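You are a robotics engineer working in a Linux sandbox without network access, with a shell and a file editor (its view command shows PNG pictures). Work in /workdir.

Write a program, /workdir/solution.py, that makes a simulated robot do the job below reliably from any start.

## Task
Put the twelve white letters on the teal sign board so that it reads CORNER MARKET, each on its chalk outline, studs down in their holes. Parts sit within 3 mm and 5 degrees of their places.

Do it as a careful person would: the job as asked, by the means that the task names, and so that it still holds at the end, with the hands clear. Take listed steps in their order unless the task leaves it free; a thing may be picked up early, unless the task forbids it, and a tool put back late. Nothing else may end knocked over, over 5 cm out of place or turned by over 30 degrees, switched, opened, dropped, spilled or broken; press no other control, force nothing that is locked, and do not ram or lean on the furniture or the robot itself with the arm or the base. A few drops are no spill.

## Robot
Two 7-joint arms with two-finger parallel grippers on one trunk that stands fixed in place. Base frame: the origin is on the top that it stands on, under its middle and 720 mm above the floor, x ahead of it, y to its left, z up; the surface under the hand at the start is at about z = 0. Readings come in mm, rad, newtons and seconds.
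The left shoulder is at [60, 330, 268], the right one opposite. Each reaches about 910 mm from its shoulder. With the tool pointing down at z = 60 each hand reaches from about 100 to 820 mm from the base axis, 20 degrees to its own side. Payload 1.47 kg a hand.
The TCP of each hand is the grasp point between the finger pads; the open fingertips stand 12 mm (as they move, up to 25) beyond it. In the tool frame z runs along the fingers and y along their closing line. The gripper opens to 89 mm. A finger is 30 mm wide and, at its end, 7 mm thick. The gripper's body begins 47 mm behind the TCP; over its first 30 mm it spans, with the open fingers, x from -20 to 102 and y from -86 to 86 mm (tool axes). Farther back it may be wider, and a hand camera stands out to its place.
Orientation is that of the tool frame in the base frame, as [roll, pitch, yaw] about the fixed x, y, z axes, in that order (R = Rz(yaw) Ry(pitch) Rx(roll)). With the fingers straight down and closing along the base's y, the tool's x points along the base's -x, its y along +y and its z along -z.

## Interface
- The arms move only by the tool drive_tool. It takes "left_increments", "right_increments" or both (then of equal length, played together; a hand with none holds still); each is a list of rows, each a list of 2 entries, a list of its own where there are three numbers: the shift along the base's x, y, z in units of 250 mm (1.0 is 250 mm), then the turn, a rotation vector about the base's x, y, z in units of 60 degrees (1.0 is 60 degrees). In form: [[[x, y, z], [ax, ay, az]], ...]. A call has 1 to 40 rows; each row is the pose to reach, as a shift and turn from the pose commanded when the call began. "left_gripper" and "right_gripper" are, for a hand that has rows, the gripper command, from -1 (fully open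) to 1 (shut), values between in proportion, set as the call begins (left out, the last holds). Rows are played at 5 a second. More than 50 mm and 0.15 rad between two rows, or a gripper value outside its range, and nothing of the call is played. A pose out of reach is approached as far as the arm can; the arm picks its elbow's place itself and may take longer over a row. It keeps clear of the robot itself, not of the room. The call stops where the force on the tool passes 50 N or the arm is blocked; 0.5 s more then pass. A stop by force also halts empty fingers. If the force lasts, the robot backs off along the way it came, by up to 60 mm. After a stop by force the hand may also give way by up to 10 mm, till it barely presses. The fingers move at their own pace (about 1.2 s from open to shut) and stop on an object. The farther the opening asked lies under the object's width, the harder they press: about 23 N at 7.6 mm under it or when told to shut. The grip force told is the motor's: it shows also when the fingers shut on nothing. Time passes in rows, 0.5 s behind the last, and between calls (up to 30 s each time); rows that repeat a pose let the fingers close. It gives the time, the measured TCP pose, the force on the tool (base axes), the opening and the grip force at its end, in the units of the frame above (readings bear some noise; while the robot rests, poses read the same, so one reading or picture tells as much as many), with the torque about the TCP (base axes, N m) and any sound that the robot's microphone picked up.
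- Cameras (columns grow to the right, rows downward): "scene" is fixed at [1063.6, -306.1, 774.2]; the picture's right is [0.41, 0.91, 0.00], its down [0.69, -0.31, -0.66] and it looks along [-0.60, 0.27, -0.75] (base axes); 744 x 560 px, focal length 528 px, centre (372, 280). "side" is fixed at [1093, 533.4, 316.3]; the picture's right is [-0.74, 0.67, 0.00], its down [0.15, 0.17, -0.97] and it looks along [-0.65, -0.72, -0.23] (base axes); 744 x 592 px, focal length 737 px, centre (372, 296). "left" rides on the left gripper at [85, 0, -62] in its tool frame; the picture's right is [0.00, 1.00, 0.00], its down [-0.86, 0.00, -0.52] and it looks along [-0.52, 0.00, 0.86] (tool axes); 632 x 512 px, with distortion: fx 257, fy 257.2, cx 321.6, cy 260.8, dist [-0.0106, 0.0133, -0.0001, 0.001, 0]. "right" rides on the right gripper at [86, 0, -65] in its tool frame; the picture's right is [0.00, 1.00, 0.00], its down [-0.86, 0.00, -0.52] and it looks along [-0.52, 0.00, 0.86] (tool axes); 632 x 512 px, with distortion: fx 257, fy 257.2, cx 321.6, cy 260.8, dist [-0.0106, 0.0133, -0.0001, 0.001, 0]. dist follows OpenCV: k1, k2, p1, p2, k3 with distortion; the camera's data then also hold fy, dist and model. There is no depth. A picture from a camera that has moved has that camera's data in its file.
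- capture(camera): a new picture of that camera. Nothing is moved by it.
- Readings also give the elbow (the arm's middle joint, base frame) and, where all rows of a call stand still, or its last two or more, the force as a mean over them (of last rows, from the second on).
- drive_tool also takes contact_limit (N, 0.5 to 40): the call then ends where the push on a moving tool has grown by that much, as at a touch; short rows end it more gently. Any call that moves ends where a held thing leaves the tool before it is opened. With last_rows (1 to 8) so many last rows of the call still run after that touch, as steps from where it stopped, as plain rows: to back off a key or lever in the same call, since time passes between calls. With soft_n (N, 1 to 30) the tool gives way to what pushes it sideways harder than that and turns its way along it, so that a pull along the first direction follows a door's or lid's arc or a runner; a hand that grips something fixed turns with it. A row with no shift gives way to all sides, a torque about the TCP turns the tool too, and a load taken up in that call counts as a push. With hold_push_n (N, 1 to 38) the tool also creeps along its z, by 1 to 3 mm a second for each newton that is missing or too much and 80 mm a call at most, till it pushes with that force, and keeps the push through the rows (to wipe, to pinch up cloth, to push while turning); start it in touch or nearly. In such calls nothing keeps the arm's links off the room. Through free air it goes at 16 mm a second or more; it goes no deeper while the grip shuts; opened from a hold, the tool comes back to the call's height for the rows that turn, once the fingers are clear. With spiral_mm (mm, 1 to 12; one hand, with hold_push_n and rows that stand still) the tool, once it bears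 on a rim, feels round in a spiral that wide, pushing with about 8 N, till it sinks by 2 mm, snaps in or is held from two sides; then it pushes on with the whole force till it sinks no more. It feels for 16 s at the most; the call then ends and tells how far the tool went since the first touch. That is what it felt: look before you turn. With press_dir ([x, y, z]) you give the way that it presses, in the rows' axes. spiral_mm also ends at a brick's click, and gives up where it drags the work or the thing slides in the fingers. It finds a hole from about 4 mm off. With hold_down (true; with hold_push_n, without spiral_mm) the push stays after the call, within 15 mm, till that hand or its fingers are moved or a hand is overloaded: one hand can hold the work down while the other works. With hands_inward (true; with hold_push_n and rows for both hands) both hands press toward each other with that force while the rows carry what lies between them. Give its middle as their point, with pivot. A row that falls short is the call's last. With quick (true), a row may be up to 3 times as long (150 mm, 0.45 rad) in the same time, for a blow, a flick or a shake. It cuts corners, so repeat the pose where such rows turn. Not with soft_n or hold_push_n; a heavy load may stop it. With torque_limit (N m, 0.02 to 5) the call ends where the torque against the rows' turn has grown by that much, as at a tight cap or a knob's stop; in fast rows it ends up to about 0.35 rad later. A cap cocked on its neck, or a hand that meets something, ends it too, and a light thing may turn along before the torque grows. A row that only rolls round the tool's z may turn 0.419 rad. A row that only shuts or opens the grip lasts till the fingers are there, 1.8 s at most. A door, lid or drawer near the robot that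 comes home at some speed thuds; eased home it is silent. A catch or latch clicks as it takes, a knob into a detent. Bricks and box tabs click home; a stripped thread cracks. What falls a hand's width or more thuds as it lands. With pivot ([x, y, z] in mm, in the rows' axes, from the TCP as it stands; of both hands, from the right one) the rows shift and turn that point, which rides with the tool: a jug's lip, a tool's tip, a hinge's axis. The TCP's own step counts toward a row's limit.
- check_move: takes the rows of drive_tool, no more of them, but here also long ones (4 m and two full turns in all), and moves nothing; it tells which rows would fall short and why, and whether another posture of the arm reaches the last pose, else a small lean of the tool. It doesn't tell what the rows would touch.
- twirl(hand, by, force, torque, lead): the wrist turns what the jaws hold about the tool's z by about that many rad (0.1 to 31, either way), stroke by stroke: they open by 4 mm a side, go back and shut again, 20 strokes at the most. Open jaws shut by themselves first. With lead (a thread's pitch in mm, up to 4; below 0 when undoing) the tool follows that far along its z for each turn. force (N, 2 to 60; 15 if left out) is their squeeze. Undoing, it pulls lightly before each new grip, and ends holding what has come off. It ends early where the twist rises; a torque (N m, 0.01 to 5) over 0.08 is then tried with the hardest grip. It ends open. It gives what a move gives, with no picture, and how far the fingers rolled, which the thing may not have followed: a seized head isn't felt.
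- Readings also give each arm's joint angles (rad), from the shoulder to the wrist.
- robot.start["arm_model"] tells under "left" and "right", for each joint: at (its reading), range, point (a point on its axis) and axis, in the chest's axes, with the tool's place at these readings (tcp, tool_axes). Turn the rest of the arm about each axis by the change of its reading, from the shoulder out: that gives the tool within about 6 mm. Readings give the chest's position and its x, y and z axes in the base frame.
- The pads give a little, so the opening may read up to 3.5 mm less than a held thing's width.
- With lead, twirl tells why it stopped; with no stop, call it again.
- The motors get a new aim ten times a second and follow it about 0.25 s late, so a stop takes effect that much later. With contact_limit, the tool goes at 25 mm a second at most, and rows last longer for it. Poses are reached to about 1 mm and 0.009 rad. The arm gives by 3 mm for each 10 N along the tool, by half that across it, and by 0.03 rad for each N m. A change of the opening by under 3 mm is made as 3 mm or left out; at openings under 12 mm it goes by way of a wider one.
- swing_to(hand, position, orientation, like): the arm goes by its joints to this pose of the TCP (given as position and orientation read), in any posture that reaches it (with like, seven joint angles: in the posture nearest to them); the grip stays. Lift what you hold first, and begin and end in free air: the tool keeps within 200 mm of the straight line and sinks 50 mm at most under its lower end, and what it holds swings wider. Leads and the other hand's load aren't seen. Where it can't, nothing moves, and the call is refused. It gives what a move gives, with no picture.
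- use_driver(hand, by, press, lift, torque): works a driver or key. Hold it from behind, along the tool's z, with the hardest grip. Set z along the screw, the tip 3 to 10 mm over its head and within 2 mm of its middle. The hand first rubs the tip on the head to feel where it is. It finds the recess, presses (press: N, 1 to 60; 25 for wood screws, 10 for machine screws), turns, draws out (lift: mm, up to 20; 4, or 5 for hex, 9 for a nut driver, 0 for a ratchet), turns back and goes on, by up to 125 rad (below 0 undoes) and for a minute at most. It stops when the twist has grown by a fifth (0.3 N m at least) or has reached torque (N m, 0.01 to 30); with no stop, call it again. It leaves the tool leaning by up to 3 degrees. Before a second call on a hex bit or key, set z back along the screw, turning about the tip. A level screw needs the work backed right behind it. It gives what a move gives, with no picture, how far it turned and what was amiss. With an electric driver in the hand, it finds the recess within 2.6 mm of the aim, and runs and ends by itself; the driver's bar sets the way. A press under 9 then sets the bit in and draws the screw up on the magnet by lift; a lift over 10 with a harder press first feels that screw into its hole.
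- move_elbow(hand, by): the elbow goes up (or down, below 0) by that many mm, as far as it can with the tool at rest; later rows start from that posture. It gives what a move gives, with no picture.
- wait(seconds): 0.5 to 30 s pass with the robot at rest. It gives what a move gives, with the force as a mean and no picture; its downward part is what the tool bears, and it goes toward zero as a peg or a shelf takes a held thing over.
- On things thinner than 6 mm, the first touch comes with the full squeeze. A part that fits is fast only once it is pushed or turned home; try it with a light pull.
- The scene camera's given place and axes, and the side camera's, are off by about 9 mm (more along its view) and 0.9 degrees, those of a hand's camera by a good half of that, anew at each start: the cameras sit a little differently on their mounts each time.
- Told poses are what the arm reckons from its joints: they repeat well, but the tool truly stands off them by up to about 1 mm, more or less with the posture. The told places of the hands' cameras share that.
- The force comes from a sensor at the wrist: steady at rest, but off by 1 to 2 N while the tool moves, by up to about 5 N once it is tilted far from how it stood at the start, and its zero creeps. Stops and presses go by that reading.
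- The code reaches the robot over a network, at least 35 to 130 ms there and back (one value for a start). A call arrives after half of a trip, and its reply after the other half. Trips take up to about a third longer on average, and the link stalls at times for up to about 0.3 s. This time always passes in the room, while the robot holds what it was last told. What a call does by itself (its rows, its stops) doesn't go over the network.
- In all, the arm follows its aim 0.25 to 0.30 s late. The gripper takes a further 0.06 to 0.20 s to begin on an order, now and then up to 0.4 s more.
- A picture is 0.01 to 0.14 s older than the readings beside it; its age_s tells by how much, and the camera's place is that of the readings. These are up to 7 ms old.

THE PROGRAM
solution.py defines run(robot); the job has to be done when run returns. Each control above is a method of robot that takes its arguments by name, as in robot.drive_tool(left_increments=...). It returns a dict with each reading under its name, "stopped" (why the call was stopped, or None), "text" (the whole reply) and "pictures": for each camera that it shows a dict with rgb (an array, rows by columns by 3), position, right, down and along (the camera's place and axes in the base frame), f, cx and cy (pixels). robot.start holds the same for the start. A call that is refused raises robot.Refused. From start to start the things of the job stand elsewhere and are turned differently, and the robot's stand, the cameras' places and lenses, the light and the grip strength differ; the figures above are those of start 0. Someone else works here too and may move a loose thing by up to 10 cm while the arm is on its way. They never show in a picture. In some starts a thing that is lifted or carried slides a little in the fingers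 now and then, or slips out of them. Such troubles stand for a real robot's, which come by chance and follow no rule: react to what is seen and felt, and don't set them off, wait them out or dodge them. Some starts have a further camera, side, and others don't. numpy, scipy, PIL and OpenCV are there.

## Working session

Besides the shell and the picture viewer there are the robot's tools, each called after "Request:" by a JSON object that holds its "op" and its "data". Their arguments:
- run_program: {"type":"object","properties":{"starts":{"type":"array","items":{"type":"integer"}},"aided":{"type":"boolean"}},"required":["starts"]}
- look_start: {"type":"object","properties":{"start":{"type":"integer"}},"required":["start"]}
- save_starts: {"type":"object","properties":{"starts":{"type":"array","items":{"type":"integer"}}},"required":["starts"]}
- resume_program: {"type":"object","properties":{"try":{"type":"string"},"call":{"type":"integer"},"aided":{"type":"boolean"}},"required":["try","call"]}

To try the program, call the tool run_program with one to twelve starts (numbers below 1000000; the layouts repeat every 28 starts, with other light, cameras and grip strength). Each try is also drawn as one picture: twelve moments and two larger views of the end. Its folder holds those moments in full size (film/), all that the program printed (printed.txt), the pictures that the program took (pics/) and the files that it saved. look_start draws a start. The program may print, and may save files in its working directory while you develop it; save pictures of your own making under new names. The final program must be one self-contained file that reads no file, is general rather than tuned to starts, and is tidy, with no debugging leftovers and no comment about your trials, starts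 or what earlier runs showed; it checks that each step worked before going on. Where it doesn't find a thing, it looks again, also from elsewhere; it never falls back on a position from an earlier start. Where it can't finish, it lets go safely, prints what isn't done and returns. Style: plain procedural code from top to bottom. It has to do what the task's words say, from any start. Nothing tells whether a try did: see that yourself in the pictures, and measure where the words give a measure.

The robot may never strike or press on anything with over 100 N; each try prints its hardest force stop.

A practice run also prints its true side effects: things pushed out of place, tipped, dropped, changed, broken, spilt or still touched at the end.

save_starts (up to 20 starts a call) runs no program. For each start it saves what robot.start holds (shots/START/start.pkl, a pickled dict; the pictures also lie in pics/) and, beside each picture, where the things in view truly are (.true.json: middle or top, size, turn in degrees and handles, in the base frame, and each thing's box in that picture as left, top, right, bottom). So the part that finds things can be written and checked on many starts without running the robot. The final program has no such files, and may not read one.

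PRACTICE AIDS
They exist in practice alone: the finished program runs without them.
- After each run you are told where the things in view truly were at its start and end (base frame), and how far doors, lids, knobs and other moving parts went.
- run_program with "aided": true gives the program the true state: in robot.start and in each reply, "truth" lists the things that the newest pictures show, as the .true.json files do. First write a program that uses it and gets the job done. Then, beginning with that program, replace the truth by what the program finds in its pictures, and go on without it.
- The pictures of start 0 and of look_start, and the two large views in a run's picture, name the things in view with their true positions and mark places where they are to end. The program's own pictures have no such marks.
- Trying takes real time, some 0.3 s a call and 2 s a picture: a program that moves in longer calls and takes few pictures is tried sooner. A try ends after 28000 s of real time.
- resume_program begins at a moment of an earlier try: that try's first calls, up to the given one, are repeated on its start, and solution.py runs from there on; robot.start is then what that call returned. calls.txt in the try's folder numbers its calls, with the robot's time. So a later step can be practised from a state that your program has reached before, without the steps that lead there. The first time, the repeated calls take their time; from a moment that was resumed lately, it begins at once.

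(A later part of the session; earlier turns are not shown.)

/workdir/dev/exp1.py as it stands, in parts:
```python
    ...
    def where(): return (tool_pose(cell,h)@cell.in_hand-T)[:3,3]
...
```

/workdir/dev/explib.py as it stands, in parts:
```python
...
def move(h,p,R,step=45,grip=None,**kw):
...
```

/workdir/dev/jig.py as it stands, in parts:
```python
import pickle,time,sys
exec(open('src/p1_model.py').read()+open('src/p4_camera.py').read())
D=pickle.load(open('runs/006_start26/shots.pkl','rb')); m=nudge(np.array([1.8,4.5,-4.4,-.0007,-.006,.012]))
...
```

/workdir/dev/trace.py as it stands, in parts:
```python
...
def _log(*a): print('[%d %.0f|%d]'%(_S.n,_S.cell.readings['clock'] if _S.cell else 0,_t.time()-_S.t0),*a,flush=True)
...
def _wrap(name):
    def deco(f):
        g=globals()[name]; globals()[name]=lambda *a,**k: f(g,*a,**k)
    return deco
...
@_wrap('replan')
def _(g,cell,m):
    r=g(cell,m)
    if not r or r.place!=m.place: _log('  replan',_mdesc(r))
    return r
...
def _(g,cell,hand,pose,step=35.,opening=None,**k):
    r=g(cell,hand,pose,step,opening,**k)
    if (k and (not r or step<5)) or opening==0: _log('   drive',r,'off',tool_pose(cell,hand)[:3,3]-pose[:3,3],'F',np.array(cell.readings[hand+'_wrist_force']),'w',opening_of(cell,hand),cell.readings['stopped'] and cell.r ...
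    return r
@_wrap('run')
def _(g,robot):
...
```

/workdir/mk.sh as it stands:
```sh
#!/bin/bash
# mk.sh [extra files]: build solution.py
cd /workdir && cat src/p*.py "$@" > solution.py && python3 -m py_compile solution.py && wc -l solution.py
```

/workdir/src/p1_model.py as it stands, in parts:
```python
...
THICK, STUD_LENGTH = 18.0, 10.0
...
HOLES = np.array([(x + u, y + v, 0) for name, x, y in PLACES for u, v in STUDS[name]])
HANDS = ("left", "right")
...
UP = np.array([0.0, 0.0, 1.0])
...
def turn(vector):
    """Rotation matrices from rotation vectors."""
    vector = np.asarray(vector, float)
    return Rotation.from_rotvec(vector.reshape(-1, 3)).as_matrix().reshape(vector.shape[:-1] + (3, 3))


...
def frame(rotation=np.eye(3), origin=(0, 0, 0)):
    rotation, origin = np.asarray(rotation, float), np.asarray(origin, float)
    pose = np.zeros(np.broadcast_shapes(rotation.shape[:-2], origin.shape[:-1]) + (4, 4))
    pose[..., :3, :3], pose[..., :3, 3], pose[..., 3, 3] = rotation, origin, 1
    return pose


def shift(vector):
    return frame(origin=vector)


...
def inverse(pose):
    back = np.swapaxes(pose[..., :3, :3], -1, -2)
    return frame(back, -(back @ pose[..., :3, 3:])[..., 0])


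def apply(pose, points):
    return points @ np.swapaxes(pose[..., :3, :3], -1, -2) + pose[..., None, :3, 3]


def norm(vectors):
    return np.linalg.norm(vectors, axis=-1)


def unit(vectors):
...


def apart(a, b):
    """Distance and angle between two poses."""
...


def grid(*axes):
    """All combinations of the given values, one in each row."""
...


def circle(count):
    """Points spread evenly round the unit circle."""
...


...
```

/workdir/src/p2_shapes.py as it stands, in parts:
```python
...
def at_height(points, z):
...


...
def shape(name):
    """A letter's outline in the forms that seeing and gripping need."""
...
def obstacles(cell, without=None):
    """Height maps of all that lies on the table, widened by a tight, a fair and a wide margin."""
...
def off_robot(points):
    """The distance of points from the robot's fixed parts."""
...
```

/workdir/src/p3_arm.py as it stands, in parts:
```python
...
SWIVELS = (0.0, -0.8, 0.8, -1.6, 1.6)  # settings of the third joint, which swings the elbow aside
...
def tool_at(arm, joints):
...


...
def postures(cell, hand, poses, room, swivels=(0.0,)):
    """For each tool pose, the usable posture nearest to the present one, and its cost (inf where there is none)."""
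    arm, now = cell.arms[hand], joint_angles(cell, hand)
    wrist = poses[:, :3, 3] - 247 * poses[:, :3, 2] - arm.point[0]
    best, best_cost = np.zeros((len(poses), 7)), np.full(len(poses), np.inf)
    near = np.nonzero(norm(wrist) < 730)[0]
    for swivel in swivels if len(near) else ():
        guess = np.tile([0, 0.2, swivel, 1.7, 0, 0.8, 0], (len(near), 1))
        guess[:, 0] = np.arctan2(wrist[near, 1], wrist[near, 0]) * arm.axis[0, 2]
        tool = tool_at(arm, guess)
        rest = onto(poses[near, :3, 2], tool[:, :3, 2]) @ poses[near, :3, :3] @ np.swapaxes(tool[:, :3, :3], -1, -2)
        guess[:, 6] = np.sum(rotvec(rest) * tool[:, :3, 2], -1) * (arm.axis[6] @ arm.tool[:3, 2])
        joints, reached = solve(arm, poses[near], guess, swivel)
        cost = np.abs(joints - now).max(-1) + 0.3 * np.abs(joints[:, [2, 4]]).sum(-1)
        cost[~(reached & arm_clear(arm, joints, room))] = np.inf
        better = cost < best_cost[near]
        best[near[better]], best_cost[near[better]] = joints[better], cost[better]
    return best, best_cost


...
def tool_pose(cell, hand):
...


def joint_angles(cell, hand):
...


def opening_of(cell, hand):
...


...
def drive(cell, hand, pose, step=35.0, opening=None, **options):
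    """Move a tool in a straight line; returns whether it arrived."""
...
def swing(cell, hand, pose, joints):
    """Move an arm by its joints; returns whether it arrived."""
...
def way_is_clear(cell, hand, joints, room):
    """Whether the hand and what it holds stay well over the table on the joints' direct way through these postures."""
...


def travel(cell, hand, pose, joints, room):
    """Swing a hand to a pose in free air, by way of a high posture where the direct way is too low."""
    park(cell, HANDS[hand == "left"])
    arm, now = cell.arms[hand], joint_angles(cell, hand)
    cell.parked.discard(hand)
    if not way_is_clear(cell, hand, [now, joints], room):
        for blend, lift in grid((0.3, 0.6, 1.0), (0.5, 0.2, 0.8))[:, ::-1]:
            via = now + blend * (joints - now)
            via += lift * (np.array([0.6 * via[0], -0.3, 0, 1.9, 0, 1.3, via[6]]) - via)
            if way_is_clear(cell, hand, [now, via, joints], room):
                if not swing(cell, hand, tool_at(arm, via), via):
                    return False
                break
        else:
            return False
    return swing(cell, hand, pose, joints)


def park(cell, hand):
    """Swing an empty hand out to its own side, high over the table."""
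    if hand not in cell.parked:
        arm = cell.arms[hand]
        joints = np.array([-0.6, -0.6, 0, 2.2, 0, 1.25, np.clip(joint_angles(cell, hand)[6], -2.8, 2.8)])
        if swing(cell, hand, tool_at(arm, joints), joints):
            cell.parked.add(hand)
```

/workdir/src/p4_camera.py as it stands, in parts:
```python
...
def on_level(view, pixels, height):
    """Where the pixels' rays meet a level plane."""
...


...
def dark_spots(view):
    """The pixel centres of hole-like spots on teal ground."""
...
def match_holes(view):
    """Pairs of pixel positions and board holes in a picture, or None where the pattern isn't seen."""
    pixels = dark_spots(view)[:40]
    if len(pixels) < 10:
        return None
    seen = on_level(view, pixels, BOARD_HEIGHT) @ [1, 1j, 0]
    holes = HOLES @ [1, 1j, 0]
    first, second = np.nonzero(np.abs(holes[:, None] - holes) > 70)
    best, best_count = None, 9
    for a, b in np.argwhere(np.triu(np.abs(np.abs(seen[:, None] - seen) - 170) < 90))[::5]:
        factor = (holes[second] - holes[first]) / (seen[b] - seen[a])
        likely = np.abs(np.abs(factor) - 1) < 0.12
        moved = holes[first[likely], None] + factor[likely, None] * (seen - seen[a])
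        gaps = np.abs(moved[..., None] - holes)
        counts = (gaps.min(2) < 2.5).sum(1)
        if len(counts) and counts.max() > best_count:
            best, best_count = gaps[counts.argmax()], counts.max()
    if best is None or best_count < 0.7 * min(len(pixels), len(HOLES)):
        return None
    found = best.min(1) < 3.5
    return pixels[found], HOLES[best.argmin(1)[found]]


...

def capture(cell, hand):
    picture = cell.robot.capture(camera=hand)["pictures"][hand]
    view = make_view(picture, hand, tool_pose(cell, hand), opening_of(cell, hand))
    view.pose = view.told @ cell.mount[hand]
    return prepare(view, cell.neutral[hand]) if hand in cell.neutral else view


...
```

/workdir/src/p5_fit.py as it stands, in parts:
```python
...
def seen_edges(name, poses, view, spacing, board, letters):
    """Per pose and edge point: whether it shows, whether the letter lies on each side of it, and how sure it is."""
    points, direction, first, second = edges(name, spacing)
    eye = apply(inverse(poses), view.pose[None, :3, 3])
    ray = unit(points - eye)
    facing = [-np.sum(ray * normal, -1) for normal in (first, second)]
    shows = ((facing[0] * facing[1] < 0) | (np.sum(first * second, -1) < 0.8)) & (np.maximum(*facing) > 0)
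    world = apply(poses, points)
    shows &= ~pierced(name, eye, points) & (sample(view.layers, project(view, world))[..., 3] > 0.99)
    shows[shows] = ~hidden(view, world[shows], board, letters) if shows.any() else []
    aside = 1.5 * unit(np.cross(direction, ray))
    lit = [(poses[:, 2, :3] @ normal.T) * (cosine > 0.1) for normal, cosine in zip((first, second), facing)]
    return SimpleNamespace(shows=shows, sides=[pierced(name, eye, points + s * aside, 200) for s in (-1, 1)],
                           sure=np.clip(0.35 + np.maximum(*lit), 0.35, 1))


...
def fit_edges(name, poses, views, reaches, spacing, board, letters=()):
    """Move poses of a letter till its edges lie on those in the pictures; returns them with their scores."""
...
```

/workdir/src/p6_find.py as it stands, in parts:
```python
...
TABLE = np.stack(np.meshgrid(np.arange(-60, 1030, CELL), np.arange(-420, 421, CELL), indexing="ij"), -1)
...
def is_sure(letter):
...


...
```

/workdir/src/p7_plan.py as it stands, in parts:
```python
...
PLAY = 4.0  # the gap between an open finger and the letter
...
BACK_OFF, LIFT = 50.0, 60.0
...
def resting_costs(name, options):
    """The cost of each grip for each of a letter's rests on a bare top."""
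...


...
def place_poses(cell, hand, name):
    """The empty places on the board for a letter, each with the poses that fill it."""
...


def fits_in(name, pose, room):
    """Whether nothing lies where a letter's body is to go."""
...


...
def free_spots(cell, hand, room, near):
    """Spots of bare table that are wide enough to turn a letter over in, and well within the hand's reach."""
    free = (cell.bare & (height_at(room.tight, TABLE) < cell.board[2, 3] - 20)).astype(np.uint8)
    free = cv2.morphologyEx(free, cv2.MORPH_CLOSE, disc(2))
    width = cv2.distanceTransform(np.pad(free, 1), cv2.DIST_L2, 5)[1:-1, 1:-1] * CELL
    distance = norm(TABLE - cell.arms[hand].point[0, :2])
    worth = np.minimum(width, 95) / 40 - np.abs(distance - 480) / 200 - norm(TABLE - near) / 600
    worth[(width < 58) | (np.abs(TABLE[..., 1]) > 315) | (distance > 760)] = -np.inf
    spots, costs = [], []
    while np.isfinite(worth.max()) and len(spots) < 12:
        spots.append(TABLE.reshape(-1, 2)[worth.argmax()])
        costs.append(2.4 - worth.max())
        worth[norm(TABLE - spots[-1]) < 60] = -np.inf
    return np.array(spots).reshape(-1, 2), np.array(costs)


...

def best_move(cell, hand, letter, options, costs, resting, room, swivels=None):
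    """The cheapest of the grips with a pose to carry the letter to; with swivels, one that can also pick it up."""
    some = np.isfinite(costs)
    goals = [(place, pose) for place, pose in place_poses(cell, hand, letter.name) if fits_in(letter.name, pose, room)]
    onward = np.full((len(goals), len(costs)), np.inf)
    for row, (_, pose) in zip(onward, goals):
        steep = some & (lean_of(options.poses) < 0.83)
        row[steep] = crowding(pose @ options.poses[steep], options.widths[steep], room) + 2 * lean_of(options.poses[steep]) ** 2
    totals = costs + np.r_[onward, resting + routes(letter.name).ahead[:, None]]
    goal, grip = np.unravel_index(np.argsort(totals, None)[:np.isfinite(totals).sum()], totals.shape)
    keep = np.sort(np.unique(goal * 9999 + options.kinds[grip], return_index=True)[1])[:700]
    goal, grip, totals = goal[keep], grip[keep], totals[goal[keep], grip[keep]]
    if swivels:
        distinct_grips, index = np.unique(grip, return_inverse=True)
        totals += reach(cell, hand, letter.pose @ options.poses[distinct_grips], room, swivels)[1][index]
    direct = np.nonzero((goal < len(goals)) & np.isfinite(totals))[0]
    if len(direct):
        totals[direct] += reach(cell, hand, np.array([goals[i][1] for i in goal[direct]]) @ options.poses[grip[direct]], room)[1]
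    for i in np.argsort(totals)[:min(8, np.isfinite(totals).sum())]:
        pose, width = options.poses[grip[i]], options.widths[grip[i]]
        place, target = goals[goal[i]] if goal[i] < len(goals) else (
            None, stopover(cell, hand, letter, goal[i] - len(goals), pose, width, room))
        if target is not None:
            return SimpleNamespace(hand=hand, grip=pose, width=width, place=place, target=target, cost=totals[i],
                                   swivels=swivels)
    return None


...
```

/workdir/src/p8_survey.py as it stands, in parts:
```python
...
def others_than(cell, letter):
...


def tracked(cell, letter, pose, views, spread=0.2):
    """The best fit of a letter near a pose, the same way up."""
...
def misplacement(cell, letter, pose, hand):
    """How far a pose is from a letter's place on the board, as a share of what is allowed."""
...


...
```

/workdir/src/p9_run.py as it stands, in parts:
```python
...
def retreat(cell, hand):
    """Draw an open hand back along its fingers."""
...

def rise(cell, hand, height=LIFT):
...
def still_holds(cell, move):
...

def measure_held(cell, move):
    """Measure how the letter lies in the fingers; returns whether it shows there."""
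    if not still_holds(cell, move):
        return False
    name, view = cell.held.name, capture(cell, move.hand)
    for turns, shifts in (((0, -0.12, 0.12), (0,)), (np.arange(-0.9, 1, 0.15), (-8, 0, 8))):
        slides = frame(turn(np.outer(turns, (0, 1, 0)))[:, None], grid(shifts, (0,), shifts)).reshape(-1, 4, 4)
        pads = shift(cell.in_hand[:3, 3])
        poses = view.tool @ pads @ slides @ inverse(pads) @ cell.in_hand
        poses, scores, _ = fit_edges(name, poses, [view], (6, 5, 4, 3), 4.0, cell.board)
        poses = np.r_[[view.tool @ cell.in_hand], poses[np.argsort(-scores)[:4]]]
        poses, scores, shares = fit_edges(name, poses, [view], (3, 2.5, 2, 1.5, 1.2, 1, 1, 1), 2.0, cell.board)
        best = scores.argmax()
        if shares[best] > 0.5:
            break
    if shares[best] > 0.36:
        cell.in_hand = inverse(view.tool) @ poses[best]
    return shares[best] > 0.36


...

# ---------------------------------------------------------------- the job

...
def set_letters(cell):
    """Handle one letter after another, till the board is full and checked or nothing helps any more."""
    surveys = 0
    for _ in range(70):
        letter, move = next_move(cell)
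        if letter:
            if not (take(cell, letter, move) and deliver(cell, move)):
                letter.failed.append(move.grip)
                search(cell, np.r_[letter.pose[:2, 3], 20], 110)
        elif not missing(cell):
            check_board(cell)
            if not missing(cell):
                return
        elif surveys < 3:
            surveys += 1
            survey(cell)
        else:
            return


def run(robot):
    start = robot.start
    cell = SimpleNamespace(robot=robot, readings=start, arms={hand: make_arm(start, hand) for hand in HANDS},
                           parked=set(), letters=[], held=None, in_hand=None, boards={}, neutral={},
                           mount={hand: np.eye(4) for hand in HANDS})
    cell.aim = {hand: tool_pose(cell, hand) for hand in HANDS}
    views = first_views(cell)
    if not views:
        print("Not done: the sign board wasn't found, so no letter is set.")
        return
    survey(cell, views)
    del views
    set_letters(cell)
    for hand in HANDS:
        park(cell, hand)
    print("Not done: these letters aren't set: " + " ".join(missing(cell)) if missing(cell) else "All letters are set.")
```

```bash
cd /workdir && python3 - <<'EOF'
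def sub(f,a,b):
    s=open(f).read(); assert a in s,(f,a); open(f,'w').write(s.replace(a,b))
# refused poses
sub('src/p3_arm.py',"""    near = np.nonzero(norm(wrist) < 730)[0]
""","""    usable = norm(wrist) < 730
    for pose in cell.refused[hand]:
        distance, angle = apart(poses, pose)
        usable &= (distance > 75) | (angle > 0.4)
    near = np.nonzero(usable)[0]
""")
s=open('src/p3_arm.py').read()
a=s.index('def travel('); b=s.index('def park(')
s=s[:a]+'''def waypoints(cell, hand, joints, room):
    """The postures to swing through on the way to a posture: a high one first where the direct way is too low."""
    now = joint_angles(cell, hand)
    for lift, blend in np.r_[[(0, 0.5)], grid((0.3, 0.6, 1.0), (0.5, 0.2, 0.8))]:
        via = now + blend * (joints - now)
        via += lift * (np.array([0.6 * via[0], -0.3, 0, 1.9, 0, 1.3, via[6]]) - via)
        if way_is_clear(cell, hand, [now, via, joints], room):
            return [via] if lift else []
    return None


def travel(cell, hand, pose, joints, room):
    """Swing a hand to a pose in free air, with the other hand out of the way; a pose that fails is shunned."""
    park(cell, HANDS[hand == "left"])
    cell.parked.discard(hand)
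    way = waypoints(cell, hand, joints, room)
    if way is not None and all(swing(cell, hand, tool_at(cell.arms[hand], via), via) for via in way):
        if swing(cell, hand, pose, joints):
            return True
    cell.refused[hand].append(pose)
    return False


'''+s[b:]
open('src/p3_arm.py','w').write(s)
sub('src/p4_camera.py',"""    view.pose = view.told @ cell.mount[hand]
    return prepare""","""    view.pose, view.spots = view.told @ cell.mount[hand], dark_spots(view)
    return prepare""")
sub('src/p4_camera.py',"pixels = dark_spots(view)[:40]","pixels = view.spots[:40]")
sub('src/p4_camera.py','''def capture(cell, hand):''','''def follow_board(cell, view):
    """Shift the board's pose to where a close picture shows its holes, since it has a little play in the jig."""
    holes = apply(cell.boards[view.hand], HOLES)
    seen = on_level(view, view.spots, holes[0, 2])
    offsets = seen[:, None] - holes
    weights = (norm(offsets) < 2.5) * unit(view.pose[:3, 3] - holes)[:, 2] ** 6
    drift = np.tensordot(weights, offsets, 2) / (weights.sum() + 0.08) * (1, 1, 0)
    cell.boards = {hand: shift(drift) @ board for hand, board in cell.boards.items()}


def capture(cell, hand):''')
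sub('src/p5_fit.py',"""    shows = ((facing[0] * facing[1] < 0) | (np.sum(first * second, -1) < 0.8)) & (np.maximum(*facing) > 0)
""","""    sharp = np.sum(first * second, -1) < 0.8
    shows = np.where(sharp, np.maximum(*facing) > 0.08, facing[0] * facing[1] < 0)
""")
sub('src/p7_plan.py',"""    worth[(width < 58) | (np.abs(TABLE[..., 1]) > 315) | (distance > 760)] = -np.inf
""","""    cramped = off_robot(np.dstack([TABLE, np.full(TABLE.shape[:2], 100.0)])) < 200
    worth[(width < 58) | (np.abs(TABLE[..., 1]) > 315) | (distance > 760) | cramped] = -np.inf
""")
sub('src/p7_plan.py',"""def best_move(cell, hand, letter, options, costs, resting, room, swivels=None):""","""def best_move(cell, hand, letter, options, costs, resting, room, swivels=None, to_board=True):""")
sub('src/p7_plan.py',"""    goals = [(place, pose) for place, pose in place_poses(cell, hand, letter.name) if fits_in(letter.name, pose, room)]
""","""    goals = [(place, pose) for place, pose in place_poses(cell, hand, letter.name)
             if to_board and fits_in(letter.name, pose, room)]
""")
s=open('src/p9_run.py').read()
a=s.index('def measure_held('); b=s.index('# ---------------------------------------------------------------- the job')
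s=s[:a]+'''def fit_held(name, view, in_hand, board):
    """The pose in the tool frame at which a picture shows a held letter, and the share of its edges that show."""
    pads = shift(in_hand[:3, 3])
    for turns, shifts in (((0, -0.12, 0.12), (0,)), (np.arange(-0.9, 1, 0.15), (-8, 0, 8))):
        slides = frame(turn(np.outer(turns, (0, 1, 0)))[:, None], grid(shifts, (0,), shifts)).reshape(-1, 4, 4)
        poses = view.tool @ pads @ slides @ inverse(pads) @ in_hand
        poses, scores, _ = fit_edges(name, poses, [view], (6, 5, 4, 3), 4.0, board)
        poses = np.r_[[view.tool @ in_hand], poses[np.argsort(-scores)[:4]]]
        poses, scores, shares = fit_edges(name, poses, [view], (3, 2.5, 2, 1.5, 1.2, 1, 1, 1), 2.0, board)
        best = scores.argmax()
        if shares[best] > 0.5:
            break
    return inverse(view.tool) @ poses[best], shares[best]


def measure_held(cell, move):
    """Measure how the letter lies in the fingers, and the board if it is below; returns whether the letter shows."""
    if not still_holds(cell, move):
        return False
    view = capture(cell, move.hand)
    in_hand, share = fit_held(cell.held.name, view, cell.in_hand, cell.board)
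    follow_board(cell, view)
    if share > 0.36:
        cell.in_hand = in_hand
    return share > 0.36


def replan(cell, move, to_board):
    """Where to carry the held letter, with the grip as it has turned out; None if there is no such place."""
    options = SimpleNamespace(poses=inverse(cell.in_hand)[None], widths=np.array([move.width]), costs=np.zeros(1),
                              kinds=np.zeros(1, int))
    return best_move(cell, move.hand, cell.held, options, options.costs, resting_costs(cell.held.name, options),
                     obstacles(cell), to_board=to_board)


def target_of(cell, move):
    """The pose that the held letter is to end in; a place on the board goes with the board."""
    return move.target if move.place is None else cell.boards[move.hand] @ move.target


def carry(cell, move):
    """Bring the held letter over its target; returns whether it got there."""
    room, above = obstacles(cell), shift(LIFT * UP) @ target_of(cell, move) @ inverse(cell.in_hand)
    joints, cost = postures(cell, move.hand, above[None], room, SWIVELS[:3])
    return np.isfinite(cost[0]) and travel(cell, move.hand, above, joints[0], room)


def lower(cell, move, offset, step, **options):
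    """Move the held letter to an offset from its target; returns how high over the target it then is."""
    drive(cell, move.hand, shift(offset) @ target_of(cell, move) @ inverse(cell.in_hand), step, **options)
    return (tool_pose(cell, move.hand) @ cell.in_hand - target_of(cell, move))[2, 3]


def feel_in(cell, move, offsets):
    """Try the holes at one offset after another, and push home once the studs' tips are in; returns whether home."""
    if lower(cell, move, 35 * UP, 15) > 40:
        return False
    for offset in at_height(offsets, 0):
        if lower(cell, move, offset + (STUD_LENGTH + 4) * UP, 5, contact_limit=4) > STUD_LENGTH + 7:
            return False
        height = lower(cell, move, offset - 2 * UP, 2, contact_limit=3) if still_holds(cell, move) else np.inf
        if 1 < height < STUD_LENGTH - 1.3:
            height = lower(cell, move, offset / 2 - 2 * UP, 1.5, contact_limit=15)
        if not STUD_LENGTH - 1.3 <= height < STUD_LENGTH + 2:
            return height < 1.8
    return False


def insert(cell, move):
    """Lower the held letter's studs into their holes; returns whether it went home."""
    for offsets in (np.zeros((2, 2)), np.r_[[(0, 0)], 1.4 * circle(6)], np.r_[[(0, 0)], 2.4 * circle(9)]):
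        if feel_in(cell, move, offsets):
            return True
        rise(cell, move.hand, LIFT - (tool_pose(cell, move.hand) @ cell.in_hand - target_of(cell, move))[2, 3])
        if not measure_held(cell, move) or apart(move.grip, inverse(cell.in_hand))[1] > 0.25:
            return False
    return False


def set_down(cell, move):
    """Lower the held letter till it touches."""
    lower(cell, move, 45 * UP, 15)
    if lower(cell, move, 8 * UP, 5, contact_limit=3) < 10:
        lower(cell, move, -6 * UP, 2, contact_limit=2)


def release(cell, move):
    """Open the fingers and draw them back; returns whether the letter then shows at its target."""
    letter, hand = cell.held, move.hand
    drive(cell, hand, cell.aim[hand], opening=min(move.width, opening_of(cell, hand) + 2) + 2 * PLAY)
    retreat(cell, hand)
    view = capture(cell, hand)
    follow_board(cell, view)
    letter.pose, letter.place, cell.held = target_of(cell, move), move.place, None
    fit = tracked(cell, letter, letter.pose, [view])
    if letter.place is None and is_sure(fit):
        letter.pose = fit.pose
        return apart(fit.pose, move.target)[1] < 0.3
    return is_sure(fit) and misplacement(cell, letter, fit.pose, hand) < 0.85


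def deliver(cell, move):
    """Carry the held letter to the board or to a stopover and let go; returns whether that went as planned."""
    letter, to_board = cell.held, True
    measured = measure_held(cell, move)
    for _ in range(6):
        onward = measured and replan(cell, move, to_board)
        if not onward:
            break
        if carry(cell, onward):
            measured = measure_held(cell, move)
            distance, angle = apart(inverse(onward.grip), cell.in_hand)
            if not measured or distance > 6 or angle > 0.15:
                continue
            if onward.place is None:
                set_down(cell, onward)
                return release(cell, onward) and to_board
            if insert(cell, onward):
                return release(cell, onward)
            to_board = False
        measured = measured and still_holds(cell, move)
    back = SimpleNamespace(hand=move.hand, width=move.width, place=None, target=letter.pose)
    if still_holds(cell, move) and carry(cell, back) and still_holds(cell, move):
        set_down(cell, back)
        release(cell, back)
    else:
        letter.pose = tool_pose(cell, move.hand) @ cell.in_hand
        cell.letters, cell.held = others_than(cell, letter), None
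    return False


'''+s[b:]
open('src/p9_run.py','w').write(s)
sub('src/p9_run.py',"mount={hand: np.eye(4) for hand in HANDS})","mount={hand: np.eye(4) for hand in HANDS}, refused={hand: [] for hand in HANDS})")
sub('src/p9_run.py',"""            surveys += 1
""","""            surveys += 1
            cell.refused = {hand: [] for hand in HANDS}
""")
# targets on the board are kept in the board's frame
sub('src/p7_plan.py',"""        if target is not None:
            return""","""        if target is not None:
            target = target if place is None else inverse(cell.boards[hand]) @ target
            return""")
s=open('dev/trace.py').read()
s=s.replace("def _(g,cell,m):\n    r=g(cell,m)\n    if not r or r.place","def _(g,cell,m,tb):\n    r=g(cell,m,tb)\n    if not r or r.place")
s=s.replace("""    if (k and (not r or step<5)) or opening==0: _log(""","""    if (k and not r and step>=5) or opening==0 and abs(cell.readings[hand+'_wrist_force'][2])>4: _log(""")
s=s.replace("@_wrap('run')","""@_wrap('lower')
def _(g,cell,m,off,step,**k):
    r=g(cell,m,off,step,**k)
    if step<5: _log('   lower',np.array(off),k.get('contact_limit'),'h %.1f'%r,'err',(tool_pose(cell,m.hand)@cell.in_hand-target_of(cell,m))[:2,3])
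    return r
@_wrap('follow_board')
def _(g,cell,v):
    b=cell.boards[v.hand]; g(cell,v); d=(cell.boards[v.hand]-b)[:2,3]
    if norm(d)>.5: _log('   drift',d)
@_wrap('run')""")
open('dev/trace.py','w').write(s)
EOF
./mk.sh dev/trace.py
```

```text
1684 solution.py
```

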